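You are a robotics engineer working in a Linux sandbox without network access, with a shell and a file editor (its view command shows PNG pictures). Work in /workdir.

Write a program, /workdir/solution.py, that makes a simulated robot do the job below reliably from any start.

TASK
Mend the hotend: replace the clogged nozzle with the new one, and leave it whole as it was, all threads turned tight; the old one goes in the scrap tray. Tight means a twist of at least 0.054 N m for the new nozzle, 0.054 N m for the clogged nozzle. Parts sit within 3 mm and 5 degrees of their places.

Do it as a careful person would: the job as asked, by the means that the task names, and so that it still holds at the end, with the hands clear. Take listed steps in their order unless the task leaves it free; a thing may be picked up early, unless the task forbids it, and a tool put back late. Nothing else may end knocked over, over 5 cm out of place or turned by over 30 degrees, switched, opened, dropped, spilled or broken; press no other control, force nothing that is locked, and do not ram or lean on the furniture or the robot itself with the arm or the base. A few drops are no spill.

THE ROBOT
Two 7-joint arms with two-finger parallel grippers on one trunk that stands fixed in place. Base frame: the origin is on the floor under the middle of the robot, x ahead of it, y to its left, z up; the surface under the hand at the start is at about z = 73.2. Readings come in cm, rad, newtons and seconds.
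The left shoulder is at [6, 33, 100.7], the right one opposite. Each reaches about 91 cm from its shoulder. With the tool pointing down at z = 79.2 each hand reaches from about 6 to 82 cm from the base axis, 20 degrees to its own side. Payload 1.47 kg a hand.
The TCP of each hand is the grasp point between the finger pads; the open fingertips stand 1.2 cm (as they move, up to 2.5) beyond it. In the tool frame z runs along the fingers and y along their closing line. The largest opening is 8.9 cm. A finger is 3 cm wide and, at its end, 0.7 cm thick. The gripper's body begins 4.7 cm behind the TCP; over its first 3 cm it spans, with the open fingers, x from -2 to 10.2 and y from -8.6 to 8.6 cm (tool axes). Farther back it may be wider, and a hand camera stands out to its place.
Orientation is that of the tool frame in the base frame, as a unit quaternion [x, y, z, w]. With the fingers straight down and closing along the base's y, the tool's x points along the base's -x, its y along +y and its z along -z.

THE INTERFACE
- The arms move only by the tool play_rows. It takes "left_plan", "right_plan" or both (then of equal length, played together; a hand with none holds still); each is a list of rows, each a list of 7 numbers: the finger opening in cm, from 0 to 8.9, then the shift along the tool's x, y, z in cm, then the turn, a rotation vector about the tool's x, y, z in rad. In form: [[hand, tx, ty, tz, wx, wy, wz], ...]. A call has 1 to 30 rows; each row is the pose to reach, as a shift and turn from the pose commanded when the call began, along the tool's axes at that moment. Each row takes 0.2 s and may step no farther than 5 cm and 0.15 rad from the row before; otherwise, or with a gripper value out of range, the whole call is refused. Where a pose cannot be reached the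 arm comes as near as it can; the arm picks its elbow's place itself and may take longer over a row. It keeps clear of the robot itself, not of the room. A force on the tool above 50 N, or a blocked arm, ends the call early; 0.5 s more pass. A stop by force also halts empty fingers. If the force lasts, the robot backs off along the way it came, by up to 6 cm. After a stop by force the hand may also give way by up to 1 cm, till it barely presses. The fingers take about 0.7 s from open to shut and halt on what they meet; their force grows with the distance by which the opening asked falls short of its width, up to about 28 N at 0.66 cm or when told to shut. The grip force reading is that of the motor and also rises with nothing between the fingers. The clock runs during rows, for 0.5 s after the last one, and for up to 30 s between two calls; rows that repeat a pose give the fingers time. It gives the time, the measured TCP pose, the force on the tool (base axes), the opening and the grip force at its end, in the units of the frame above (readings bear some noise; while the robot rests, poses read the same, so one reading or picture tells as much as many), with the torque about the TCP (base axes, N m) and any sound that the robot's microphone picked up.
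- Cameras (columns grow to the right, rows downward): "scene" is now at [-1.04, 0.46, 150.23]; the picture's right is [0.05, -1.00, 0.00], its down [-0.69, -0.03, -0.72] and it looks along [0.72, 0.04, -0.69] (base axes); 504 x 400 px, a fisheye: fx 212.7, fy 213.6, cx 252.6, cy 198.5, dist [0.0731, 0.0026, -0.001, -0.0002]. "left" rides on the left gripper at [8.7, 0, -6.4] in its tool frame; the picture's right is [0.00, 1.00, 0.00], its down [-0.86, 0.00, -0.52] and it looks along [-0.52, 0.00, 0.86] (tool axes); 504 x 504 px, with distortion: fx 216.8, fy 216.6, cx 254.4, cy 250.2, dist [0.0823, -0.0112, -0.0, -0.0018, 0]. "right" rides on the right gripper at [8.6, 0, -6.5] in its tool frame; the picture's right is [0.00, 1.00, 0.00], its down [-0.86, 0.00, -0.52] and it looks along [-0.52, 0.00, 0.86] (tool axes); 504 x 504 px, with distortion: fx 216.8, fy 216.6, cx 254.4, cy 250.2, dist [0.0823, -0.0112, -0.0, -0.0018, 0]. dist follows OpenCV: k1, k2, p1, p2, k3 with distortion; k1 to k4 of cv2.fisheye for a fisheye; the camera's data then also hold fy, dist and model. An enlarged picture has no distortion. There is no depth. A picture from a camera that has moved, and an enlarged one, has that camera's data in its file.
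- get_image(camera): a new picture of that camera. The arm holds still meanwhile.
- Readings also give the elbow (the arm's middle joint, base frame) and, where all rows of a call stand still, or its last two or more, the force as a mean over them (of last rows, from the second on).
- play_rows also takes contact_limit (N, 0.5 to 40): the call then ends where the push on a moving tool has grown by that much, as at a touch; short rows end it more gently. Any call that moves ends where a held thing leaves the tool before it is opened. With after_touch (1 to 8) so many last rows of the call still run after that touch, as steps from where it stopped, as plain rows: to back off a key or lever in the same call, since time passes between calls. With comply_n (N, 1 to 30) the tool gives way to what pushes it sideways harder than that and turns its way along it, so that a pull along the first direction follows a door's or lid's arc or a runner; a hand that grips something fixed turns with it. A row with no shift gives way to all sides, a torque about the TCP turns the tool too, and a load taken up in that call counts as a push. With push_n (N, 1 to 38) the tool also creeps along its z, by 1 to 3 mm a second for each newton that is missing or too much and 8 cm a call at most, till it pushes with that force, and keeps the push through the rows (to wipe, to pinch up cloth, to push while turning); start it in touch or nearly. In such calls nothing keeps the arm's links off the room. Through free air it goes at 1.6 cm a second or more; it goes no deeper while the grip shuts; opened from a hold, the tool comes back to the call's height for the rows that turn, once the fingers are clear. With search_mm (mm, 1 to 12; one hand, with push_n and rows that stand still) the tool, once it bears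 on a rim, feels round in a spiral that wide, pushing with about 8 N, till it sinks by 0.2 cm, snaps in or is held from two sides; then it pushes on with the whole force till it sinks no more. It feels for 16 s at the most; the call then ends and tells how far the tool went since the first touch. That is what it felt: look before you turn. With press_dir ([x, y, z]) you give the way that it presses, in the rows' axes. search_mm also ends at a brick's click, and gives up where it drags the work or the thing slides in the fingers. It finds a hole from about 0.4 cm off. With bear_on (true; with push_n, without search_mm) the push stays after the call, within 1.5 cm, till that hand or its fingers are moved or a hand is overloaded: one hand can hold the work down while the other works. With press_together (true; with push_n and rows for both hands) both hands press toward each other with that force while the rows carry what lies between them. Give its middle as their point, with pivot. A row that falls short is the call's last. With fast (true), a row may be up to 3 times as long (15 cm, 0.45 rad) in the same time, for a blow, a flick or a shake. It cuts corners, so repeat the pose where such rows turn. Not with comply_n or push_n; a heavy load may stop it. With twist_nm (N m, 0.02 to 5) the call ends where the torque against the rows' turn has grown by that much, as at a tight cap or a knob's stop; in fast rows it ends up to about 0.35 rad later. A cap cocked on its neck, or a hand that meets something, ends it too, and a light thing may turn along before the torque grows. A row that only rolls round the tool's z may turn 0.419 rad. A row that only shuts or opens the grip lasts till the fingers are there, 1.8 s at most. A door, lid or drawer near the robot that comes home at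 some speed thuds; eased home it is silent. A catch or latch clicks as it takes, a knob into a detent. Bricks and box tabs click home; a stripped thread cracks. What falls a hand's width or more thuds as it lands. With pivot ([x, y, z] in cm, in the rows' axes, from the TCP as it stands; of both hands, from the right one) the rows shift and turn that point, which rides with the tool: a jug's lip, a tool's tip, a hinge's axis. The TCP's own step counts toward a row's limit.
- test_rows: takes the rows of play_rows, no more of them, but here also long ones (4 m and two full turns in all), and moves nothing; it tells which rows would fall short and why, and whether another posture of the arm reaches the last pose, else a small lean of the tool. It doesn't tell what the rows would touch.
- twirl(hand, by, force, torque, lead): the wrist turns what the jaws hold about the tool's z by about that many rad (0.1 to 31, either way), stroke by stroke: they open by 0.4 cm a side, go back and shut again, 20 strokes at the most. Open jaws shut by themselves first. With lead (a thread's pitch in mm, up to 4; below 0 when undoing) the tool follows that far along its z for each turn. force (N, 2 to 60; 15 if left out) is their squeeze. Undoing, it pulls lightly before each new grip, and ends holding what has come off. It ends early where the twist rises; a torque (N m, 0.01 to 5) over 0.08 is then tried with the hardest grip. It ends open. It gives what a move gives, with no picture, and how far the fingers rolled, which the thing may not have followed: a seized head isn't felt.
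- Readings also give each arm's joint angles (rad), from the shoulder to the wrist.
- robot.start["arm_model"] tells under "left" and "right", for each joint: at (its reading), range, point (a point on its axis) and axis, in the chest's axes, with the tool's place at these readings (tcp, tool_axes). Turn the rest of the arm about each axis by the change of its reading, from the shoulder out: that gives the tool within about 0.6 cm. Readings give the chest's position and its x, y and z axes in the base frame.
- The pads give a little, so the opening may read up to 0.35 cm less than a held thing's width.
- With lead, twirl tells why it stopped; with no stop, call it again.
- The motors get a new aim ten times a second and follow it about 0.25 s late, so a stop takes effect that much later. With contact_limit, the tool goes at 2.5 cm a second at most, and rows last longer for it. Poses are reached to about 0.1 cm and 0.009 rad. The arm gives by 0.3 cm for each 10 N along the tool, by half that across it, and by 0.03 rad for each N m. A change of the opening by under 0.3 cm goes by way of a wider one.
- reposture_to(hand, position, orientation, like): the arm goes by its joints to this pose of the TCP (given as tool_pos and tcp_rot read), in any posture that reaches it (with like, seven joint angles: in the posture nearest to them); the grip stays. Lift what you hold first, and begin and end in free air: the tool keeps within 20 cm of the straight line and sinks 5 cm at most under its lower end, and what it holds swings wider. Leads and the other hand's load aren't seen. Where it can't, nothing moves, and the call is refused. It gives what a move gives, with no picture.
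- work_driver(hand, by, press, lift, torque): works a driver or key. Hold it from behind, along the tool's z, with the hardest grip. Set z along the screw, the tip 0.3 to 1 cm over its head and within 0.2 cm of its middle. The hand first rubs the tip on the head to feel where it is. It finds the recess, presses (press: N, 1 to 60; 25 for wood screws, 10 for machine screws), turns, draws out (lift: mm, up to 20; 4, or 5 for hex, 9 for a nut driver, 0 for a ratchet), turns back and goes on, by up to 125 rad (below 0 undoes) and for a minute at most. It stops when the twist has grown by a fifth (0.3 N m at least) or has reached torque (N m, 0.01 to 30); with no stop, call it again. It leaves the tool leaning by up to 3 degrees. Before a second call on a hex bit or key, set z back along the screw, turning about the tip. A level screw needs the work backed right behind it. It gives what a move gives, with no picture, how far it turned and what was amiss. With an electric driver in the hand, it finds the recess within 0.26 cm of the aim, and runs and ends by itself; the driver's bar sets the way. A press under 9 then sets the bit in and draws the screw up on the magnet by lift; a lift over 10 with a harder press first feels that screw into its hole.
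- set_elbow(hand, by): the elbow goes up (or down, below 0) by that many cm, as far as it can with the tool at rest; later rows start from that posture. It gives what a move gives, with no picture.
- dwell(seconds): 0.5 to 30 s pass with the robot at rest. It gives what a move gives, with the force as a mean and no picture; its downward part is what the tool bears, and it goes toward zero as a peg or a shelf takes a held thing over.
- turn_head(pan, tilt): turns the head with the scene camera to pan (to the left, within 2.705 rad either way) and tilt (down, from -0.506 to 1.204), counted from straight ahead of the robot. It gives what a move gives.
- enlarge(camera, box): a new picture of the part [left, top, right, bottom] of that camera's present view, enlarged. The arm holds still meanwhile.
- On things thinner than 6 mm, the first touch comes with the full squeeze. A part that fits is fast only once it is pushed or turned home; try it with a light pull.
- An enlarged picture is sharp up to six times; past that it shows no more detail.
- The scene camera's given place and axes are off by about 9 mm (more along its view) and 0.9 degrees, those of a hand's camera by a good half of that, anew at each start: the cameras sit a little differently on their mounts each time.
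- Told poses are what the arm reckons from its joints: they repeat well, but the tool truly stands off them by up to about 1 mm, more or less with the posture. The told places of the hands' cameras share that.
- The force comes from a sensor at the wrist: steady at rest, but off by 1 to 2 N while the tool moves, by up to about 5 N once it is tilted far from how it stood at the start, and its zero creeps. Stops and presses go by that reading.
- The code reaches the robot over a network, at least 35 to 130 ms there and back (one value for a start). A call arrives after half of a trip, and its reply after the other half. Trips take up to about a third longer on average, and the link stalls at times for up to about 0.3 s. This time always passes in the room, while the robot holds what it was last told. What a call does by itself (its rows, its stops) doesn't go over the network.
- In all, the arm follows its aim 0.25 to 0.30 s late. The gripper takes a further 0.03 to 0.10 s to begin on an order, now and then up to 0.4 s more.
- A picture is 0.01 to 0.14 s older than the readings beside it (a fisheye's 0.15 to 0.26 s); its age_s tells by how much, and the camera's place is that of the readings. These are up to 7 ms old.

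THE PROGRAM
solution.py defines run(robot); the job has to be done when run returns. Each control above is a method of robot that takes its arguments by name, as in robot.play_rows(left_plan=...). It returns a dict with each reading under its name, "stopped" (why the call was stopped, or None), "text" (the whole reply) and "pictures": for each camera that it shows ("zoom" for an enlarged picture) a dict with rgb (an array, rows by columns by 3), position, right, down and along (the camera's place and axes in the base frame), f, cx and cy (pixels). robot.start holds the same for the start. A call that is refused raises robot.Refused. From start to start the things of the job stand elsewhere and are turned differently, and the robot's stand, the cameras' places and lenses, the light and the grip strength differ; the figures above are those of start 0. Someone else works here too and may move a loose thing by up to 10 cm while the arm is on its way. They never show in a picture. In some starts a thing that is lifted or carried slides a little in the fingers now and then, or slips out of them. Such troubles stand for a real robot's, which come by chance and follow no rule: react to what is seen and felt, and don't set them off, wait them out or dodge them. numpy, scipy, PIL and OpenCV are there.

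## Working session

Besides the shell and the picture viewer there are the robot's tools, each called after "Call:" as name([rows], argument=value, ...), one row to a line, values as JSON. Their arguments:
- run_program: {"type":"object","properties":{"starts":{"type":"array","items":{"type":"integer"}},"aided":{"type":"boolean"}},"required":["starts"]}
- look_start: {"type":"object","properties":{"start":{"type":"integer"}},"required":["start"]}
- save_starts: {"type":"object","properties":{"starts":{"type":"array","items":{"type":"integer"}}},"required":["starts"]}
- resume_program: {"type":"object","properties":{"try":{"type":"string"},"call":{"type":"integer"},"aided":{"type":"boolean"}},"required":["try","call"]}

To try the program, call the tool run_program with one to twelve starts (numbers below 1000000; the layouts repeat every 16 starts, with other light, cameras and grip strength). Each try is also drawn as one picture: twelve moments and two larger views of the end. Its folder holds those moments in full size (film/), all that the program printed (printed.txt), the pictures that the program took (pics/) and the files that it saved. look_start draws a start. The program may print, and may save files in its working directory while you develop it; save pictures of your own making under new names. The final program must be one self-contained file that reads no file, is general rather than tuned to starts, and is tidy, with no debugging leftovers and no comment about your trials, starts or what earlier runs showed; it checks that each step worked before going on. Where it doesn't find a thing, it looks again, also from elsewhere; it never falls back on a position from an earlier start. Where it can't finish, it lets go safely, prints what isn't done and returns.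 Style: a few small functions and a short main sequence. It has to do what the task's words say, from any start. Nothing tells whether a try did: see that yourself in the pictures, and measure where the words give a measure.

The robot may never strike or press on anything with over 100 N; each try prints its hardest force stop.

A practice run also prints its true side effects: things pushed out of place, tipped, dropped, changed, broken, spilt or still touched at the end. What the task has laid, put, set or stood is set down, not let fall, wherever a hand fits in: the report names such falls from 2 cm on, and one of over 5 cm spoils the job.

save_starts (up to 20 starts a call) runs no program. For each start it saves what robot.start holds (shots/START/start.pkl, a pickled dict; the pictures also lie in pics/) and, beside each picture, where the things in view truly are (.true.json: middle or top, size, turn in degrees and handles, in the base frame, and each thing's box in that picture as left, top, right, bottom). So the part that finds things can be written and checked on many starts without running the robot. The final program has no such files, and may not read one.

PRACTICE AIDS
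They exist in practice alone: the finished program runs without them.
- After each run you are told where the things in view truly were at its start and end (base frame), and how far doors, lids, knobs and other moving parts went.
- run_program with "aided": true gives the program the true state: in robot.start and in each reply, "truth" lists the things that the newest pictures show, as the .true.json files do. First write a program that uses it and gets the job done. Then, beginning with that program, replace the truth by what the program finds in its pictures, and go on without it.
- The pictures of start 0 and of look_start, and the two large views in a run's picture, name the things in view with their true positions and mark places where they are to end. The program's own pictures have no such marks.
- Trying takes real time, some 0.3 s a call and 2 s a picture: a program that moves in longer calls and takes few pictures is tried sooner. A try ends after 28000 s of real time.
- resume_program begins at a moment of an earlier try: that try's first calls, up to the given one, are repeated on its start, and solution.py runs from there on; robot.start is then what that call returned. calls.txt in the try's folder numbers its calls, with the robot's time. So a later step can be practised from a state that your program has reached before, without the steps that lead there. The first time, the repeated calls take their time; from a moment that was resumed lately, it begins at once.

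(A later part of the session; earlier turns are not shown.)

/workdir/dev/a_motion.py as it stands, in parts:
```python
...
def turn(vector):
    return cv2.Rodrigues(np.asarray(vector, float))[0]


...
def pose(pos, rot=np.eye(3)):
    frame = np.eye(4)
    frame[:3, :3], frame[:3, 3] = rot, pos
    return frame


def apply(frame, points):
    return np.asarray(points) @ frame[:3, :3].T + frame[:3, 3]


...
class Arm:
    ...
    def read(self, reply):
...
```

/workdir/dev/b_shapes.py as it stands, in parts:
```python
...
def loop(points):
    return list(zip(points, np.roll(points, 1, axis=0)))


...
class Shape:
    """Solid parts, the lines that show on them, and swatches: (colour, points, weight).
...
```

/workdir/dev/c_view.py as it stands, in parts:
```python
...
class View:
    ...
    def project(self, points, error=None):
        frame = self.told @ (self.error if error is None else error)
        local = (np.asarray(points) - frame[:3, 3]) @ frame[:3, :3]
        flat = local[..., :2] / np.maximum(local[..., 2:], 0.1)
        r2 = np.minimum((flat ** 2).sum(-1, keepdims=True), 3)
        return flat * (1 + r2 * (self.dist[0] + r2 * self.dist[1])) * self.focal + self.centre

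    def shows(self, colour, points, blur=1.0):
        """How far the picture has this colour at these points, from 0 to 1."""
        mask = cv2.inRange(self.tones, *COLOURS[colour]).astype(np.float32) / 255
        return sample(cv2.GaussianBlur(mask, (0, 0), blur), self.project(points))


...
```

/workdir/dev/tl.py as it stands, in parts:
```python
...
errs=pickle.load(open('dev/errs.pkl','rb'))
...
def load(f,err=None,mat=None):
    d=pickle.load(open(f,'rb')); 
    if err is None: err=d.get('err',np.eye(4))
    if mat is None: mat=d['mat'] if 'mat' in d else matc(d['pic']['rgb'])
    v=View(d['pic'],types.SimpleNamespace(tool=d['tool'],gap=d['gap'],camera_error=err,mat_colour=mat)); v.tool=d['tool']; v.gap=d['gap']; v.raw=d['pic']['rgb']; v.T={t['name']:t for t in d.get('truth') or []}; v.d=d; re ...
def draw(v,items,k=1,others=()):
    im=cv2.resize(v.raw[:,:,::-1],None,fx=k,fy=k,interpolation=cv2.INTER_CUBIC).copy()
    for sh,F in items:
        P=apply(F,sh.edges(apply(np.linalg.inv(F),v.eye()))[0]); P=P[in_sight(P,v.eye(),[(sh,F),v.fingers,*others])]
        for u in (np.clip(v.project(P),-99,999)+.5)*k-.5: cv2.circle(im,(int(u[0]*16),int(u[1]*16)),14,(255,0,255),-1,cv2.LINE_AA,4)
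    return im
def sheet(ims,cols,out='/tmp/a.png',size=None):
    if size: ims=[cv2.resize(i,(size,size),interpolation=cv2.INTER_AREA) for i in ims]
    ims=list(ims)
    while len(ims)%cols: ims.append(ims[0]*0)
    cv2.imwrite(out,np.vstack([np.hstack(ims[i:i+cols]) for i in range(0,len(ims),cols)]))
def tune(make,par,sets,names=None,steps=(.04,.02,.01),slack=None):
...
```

View /tmp/a.png

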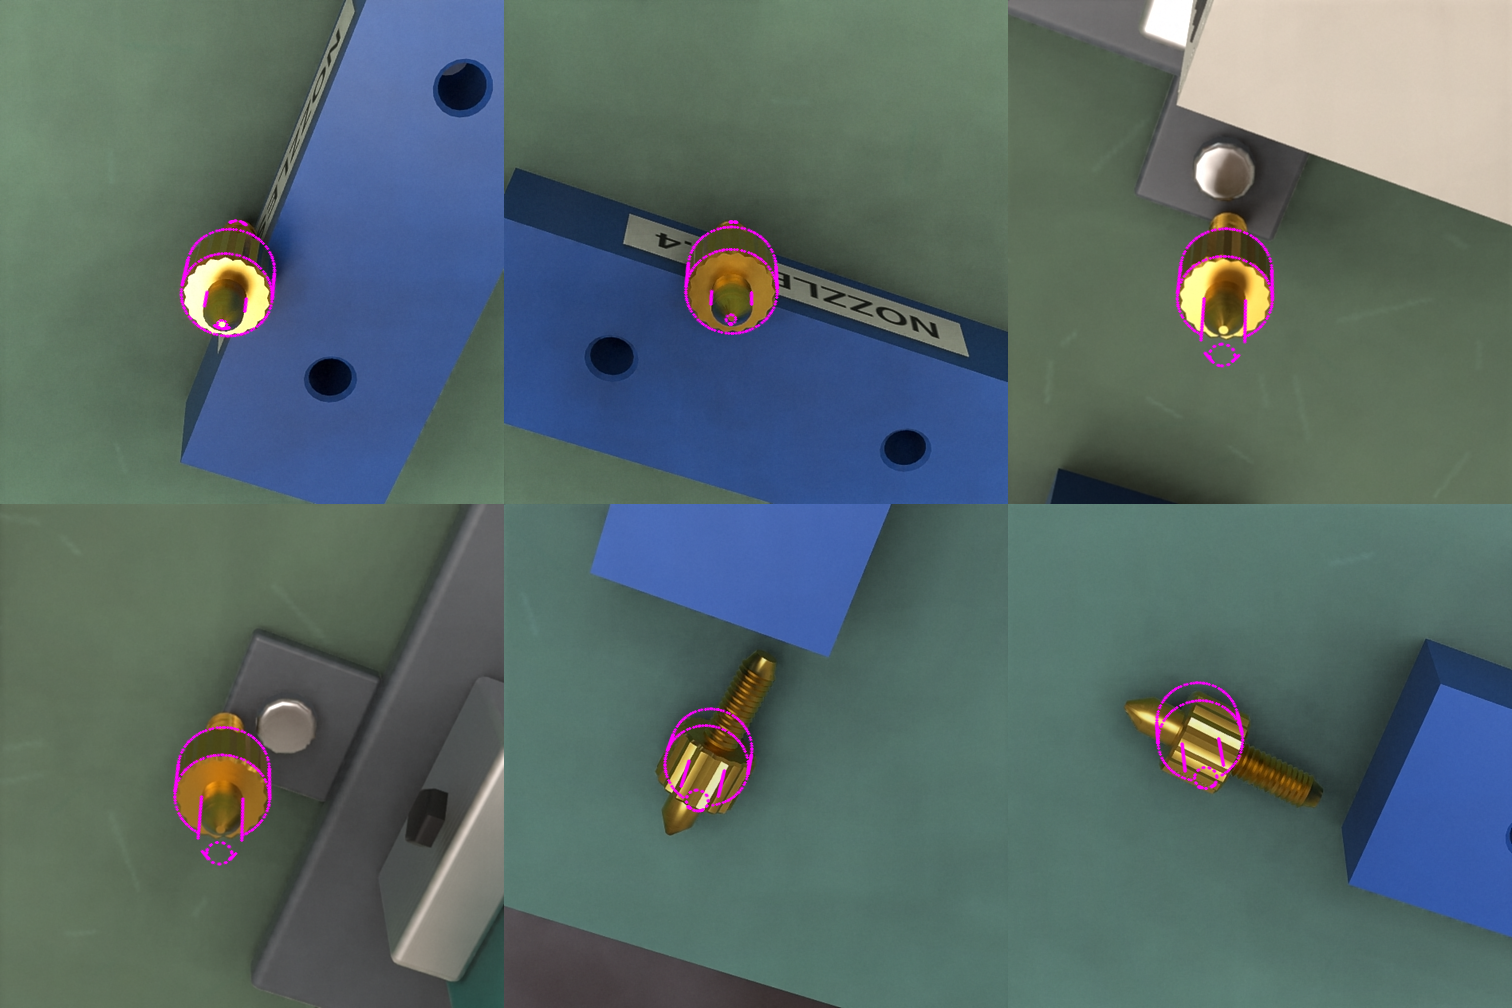

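```bash
cd /workdir; cat > /tmp/l.py <<'E'
exec(open('dev/tl.py').read())
ims=[]
for s in (7,12,24):
    V=[load(f'runs/013_start{s}/snap_wide_left.pkl',errs[s]),load(f'runs/013_start{s}/snap_wide_right.pkl')]
    t={**V[0].T,**V[1].T}['hotend leaflet']; F=pose([*t['centre'][:2],73.2],turn(Z*np.radians(t['yaw'])))
    print(t)
    for v in V:
        im=draw(v,[(LEAFLET,F)])
        for (c,P,w),col in zip(LEAFLET.swatches,((255,0,0),(0,255,255),(0,0,255),(0,0,0))):
            print(c,v.shows(c,apply(F,P)).mean().round(2),end=' ')
            for u in v.project(apply(F,P)): cv2.circle(im,(int(u[0]),int(u[1])),1,col,-1)
        print(); ims.append(im)
sheet(ims[::2]+ims[1::2],3)
E
python3 /tmp/l.py
```

```text
Traceback (most recent call last):
  File "/tmp/l.py", line 5, in <module>
    t={**V[0].T,**V[1].T}['hotend leaflet']; F=pose([*t['centre'][:2],73.2],turn(Z*np.radians(t['yaw'])))
      ~~~~~~~~~~~~~~~~~~~^^^^^^^^^^^^^^^^^^
KeyError: 'hotend leaflet'
```

View /tmp/a.png

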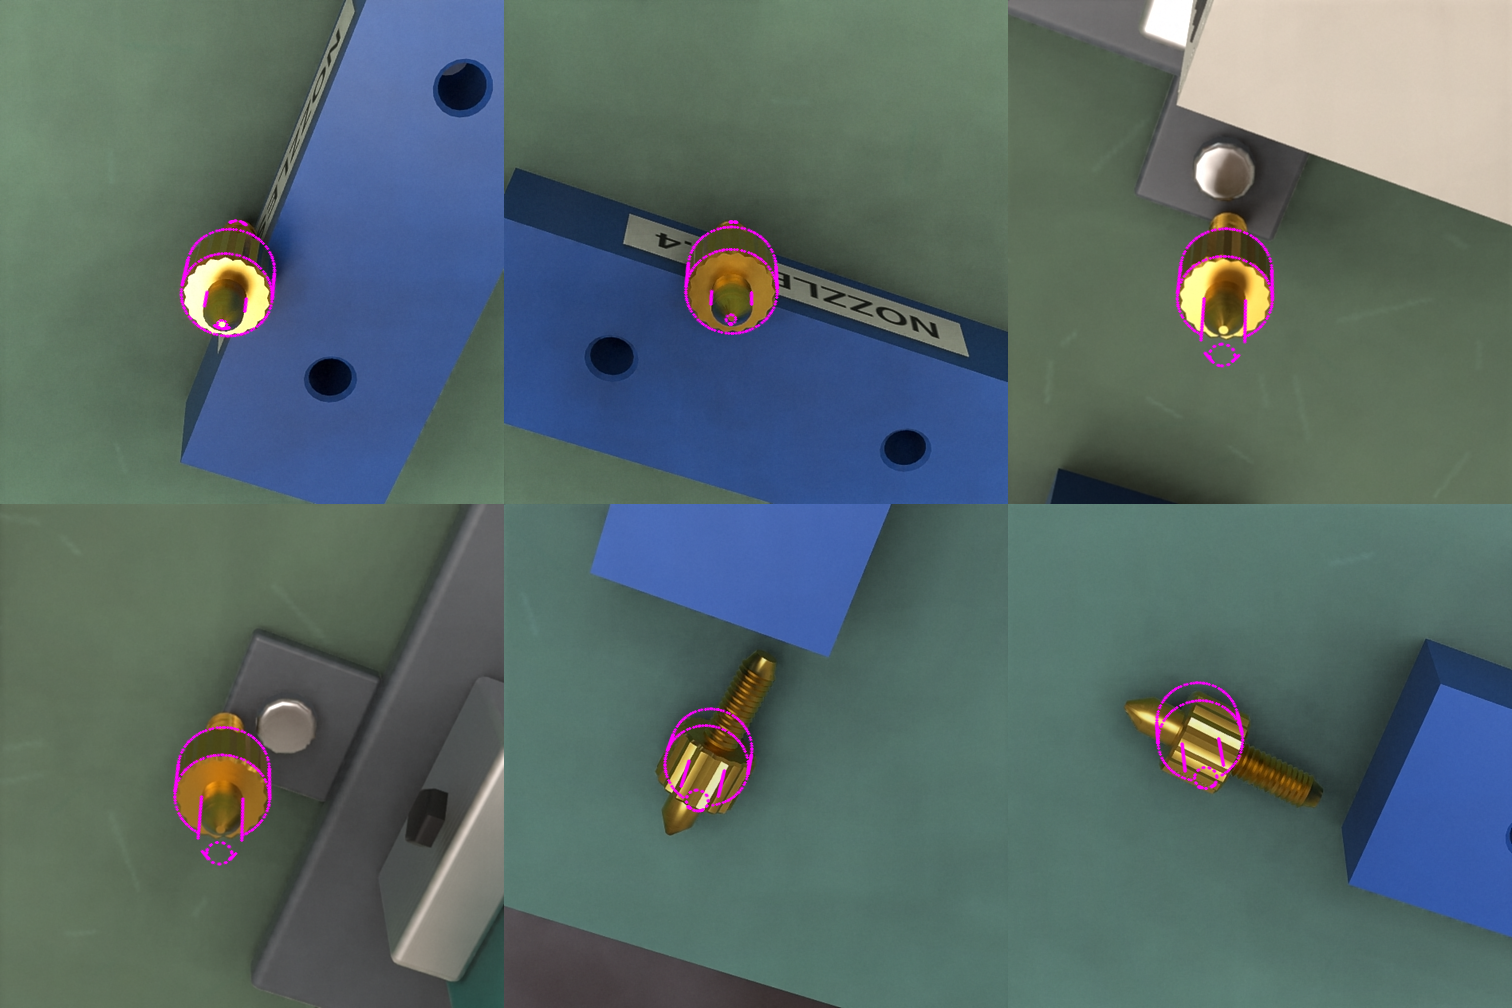

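```bash
cd /workdir; cat >> dev/tl.py <<'E'
def truth0(s):
    T={}
    for f in glob.glob(f'shots/{s%16}/pics/*.true.json'):
        for t in json.load(open(f))['things']: T[t['name']]=t
    return T
E
sed -i "s/t={\*\*V\[0\].T,\*\*V\[1\].T}\['hotend leaflet'\]/t=truth0(s)['hotend leaflet']/" /tmp/l.py; python3 /tmp/l.py && cp /tmp/a.png /tmp/l.png
```

```text
{'name': 'hotend leaflet', 'centre': [63.7, -18.7, 86.5], 'size': [42.0, 19.3, 26.5], 'yaw': -176.0, 'tilt': 0, 'foot_top_z': [73.2, 99.7], 'box': [-9, 201, 152, 444]}
white 0.82 white 0.9 mat 1.0 white 0.04 
white 0.9 white 1.0 mat 0.55 white 0.43 
{'name': 'hotend leaflet', 'centre': [67.6, -28.5, 86.5], 'size': [42.0, 19.3, 26.5], 'yaw': -180.0, 'tilt': 0, 'foot_top_z': [73.2, 99.7], 'box': [-10, 191, 127, 464]}
white 0.77 white 0.86 mat 0.69 white 0.06 
white 0.77 white 0.29 mat 0.86 white 0.04 
{'name': 'hotend leaflet', 'centre': [65.9, -23.4, 86.5], 'size': [42.0, 19.3, 26.5], 'yaw': 176.0, 'tilt': 0, 'foot_top_z': [73.2, 99.7], 'box': [-10, 180, 134, 464]}
white 0.81 white 0.91 mat 1.0 white 0.11 
white 0.93 white 1.0 mat 0.54 white 0.42 
```

View /tmp/l.png

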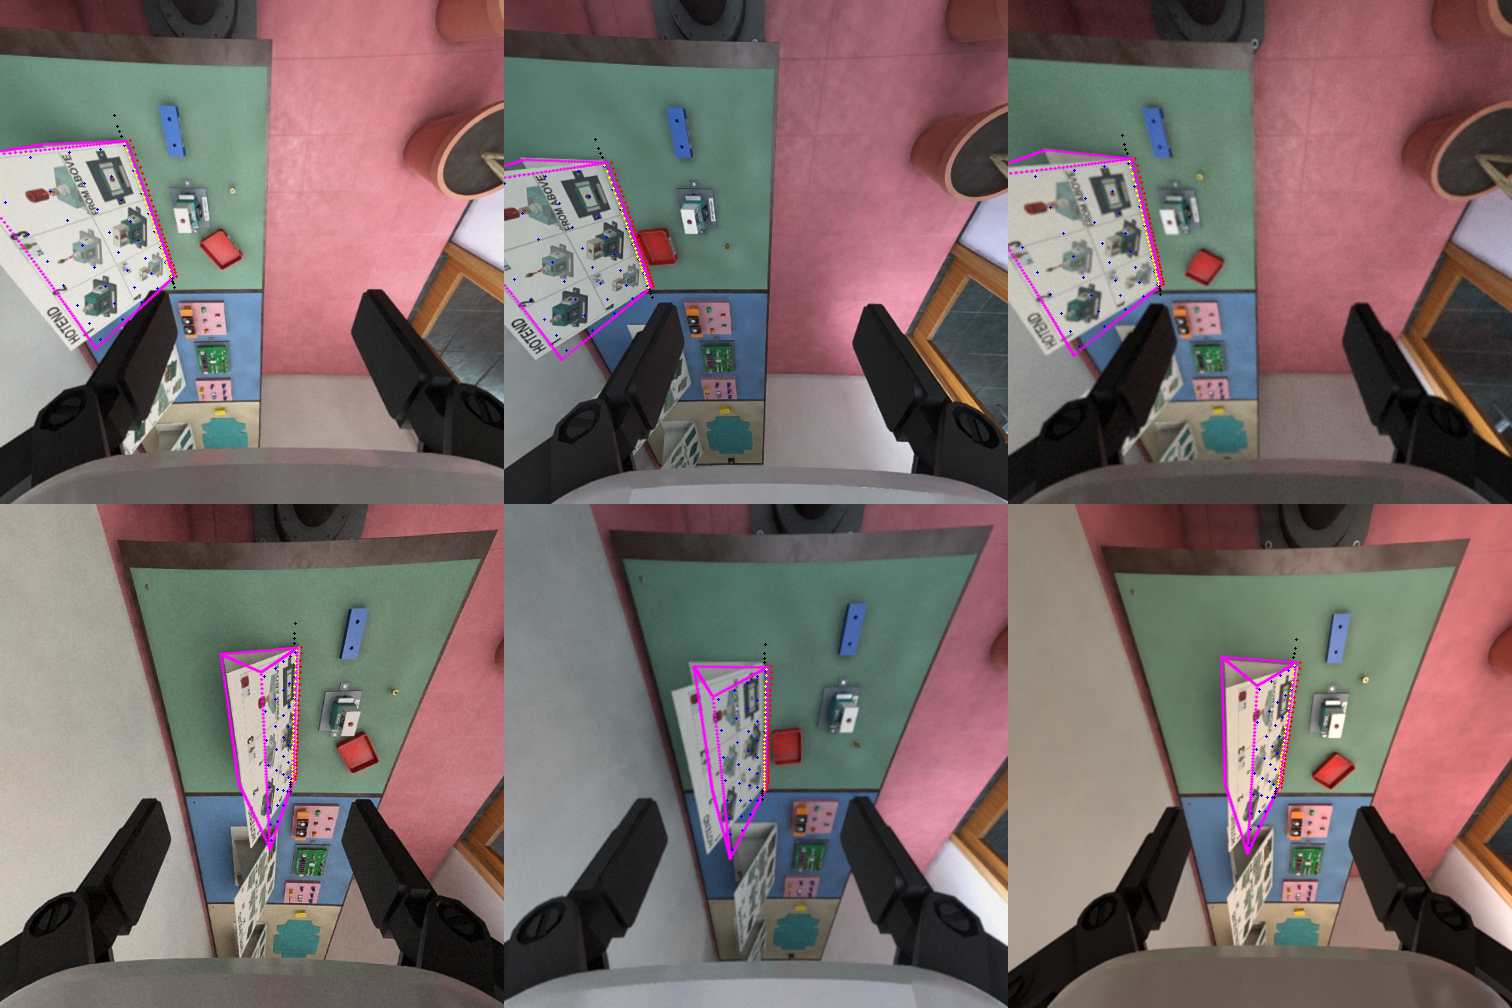

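```bash
cd /workdir; cat > /tmp/l.py <<'E'
exec(open('dev/tl.py').read())
sets=[]
for s in (0,4,7,9,10,11,12,14,15,24):
    t=truth0(s)['hotend leaflet']; sets.append((pose([*t['centre'][:2],73.2],turn(Z*np.radians(t['yaw']))),[load(f'runs/013_start{s}/snap_wide_left.pkl',errs[s])]))
def mk(top,f,h): return Shape('l',[Box((-1,-1,0),(1,1,1))],loop(np.array([(-21,f,0),(21,f,0),(21,top,h),(-21,top,h)])))
for top in (4,6,8,9.6): print(tune(mk,dict(top=top,f=-9.65,h=26.5),sets,steps=(.5,.2),names=['top','f']))
E
python3 /tmp/l.py
```

```text
({'top': 5.8, 'f': -9.15, 'h': 26.5}, np.float64(8.017688497826917))
({'top': 5.8, 'f': -9.15, 'h': 26.5}, np.float64(8.017688497826917))
({'top': 5.8, 'f': -9.15, 'h': 26.5}, np.float64(8.017688497826917))
({'top': 5.8, 'f': -9.15, 'h': 26.5}, np.float64(8.017688497826917))
```

```bash
cd /workdir; python3 - <<'E'
exec(open('dev/tl.py').read())
for f in ['runs/013_start4/snap_wide_left.pkl','runs/013_start4/snap_over_left.pkl','runs/013_start4/snap_cal0.pkl','runs/014_start4/snap_blk0.pkl','runs/010_start1/snap_new5.pkl']:
    v=load(f); print(f,v.focal,v.centre,v.dist); print((np.linalg.inv(v.tool)@v.told)[:3])
d=pickle.load(open('shots/0/start.pkl','rb')); print(d.keys()); print({k:(x if k!='rgb' else 0) for k,x in d['pictures']['left'].items()})
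E
grep -h -i -E "roll|twirl" runs/010_start1/printed.txt runs/012_start1/printed.txt | head -12 | cut -c1-600
```

```text
runs/013_start4/snap_wide_left.pkl [216.8 216.6] [254.4 250.2] [ 0.082 -0.011 -0.    -0.002  0.   ]
[[ 0.    -0.858 -0.514  8.677]
 [ 1.    -0.     0.001 -0.073]
 [-0.001 -0.514  0.858 -6.477]]
runs/013_start4/snap_over_left.pkl [380.1 380.1] [337.6 315.9] [0. 0.]
[[ 0.    -0.858 -0.514  8.667]
 [ 1.    -0.     0.001 -0.073]
 [-0.001 -0.514  0.858 -6.477]]
runs/013_start4/snap_cal0.pkl [614.7 614.7] [252.5 252.5] [0. 0.]
[[ 0.    -0.857 -0.516  8.628]
 [ 1.     0.001 -0.001 -0.025]
 [ 0.001 -0.516  0.857 -6.52 ]]
runs/014_start4/snap_blk0.pkl [556. 556.] [252.3 313.6] [0. 0.]
[[ 0.    -0.854 -0.519  8.597]
 [ 1.    -0.001  0.001 -0.007]
 [-0.002 -0.519  0.854 -6.488]]
runs/010_start1/snap_new5.pkl [917.8 917.8] [253.2 128.1] [0. 0.]
[[-0.001 -0.856 -0.517  8.651]
 [ 1.    -0.    -0.001 -0.011]
 [ 0.    -0.517  0.856 -6.492]]
dict_keys(['stopped', 'text', 'clock', 'left_tool_pos', 'left_tcp_rot', 'left_wrist_force', 'left_wrist_torque', 'left_finger_gap', 'left_gripper_force', 'left_joint angles', 'left_elbow', 'right_tool_pos', 'right_tcp_rot', 'right_wrist_force', 'right_wrist_torque', 'right_finger_gap', 'right_gripper_force', 'right_joint angles', 'right_elbow', 'chest position', 'chest axes', 'head pan, tilt', 'pictures', 'arm_model'])
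{'position': array([ 34.93,  15.49, 113.28]), 'right': array([-0.001,  1.   , -0.001]), 'down': array([0.856, 0.001, 0.517]), 'along': array([ 0.517, -0.   , -0.856]), 'f': 216.8, 'cx': 254.4, 'cy': 250.2, 'fy': 216.6, 'dist': array([ 0.082, -0.011, -0.   , -0.002,  0.   ]), 'model': 'radial', 'age_s': 0.042, 'rgb': 0}
     ['fingers rolled: -16.755', 'strokes: 6']
     ['fingers rolled: -3.142', 'strokes: 2', 'stopped: it has come off its thread and is still held']
     ['fingers rolled: 17.802', 'strokes: 7']
     ['fingers rolled: 0.698', 'strokes: 2', 'stopped: the twist at the wrist rose to the torque asked for']
```

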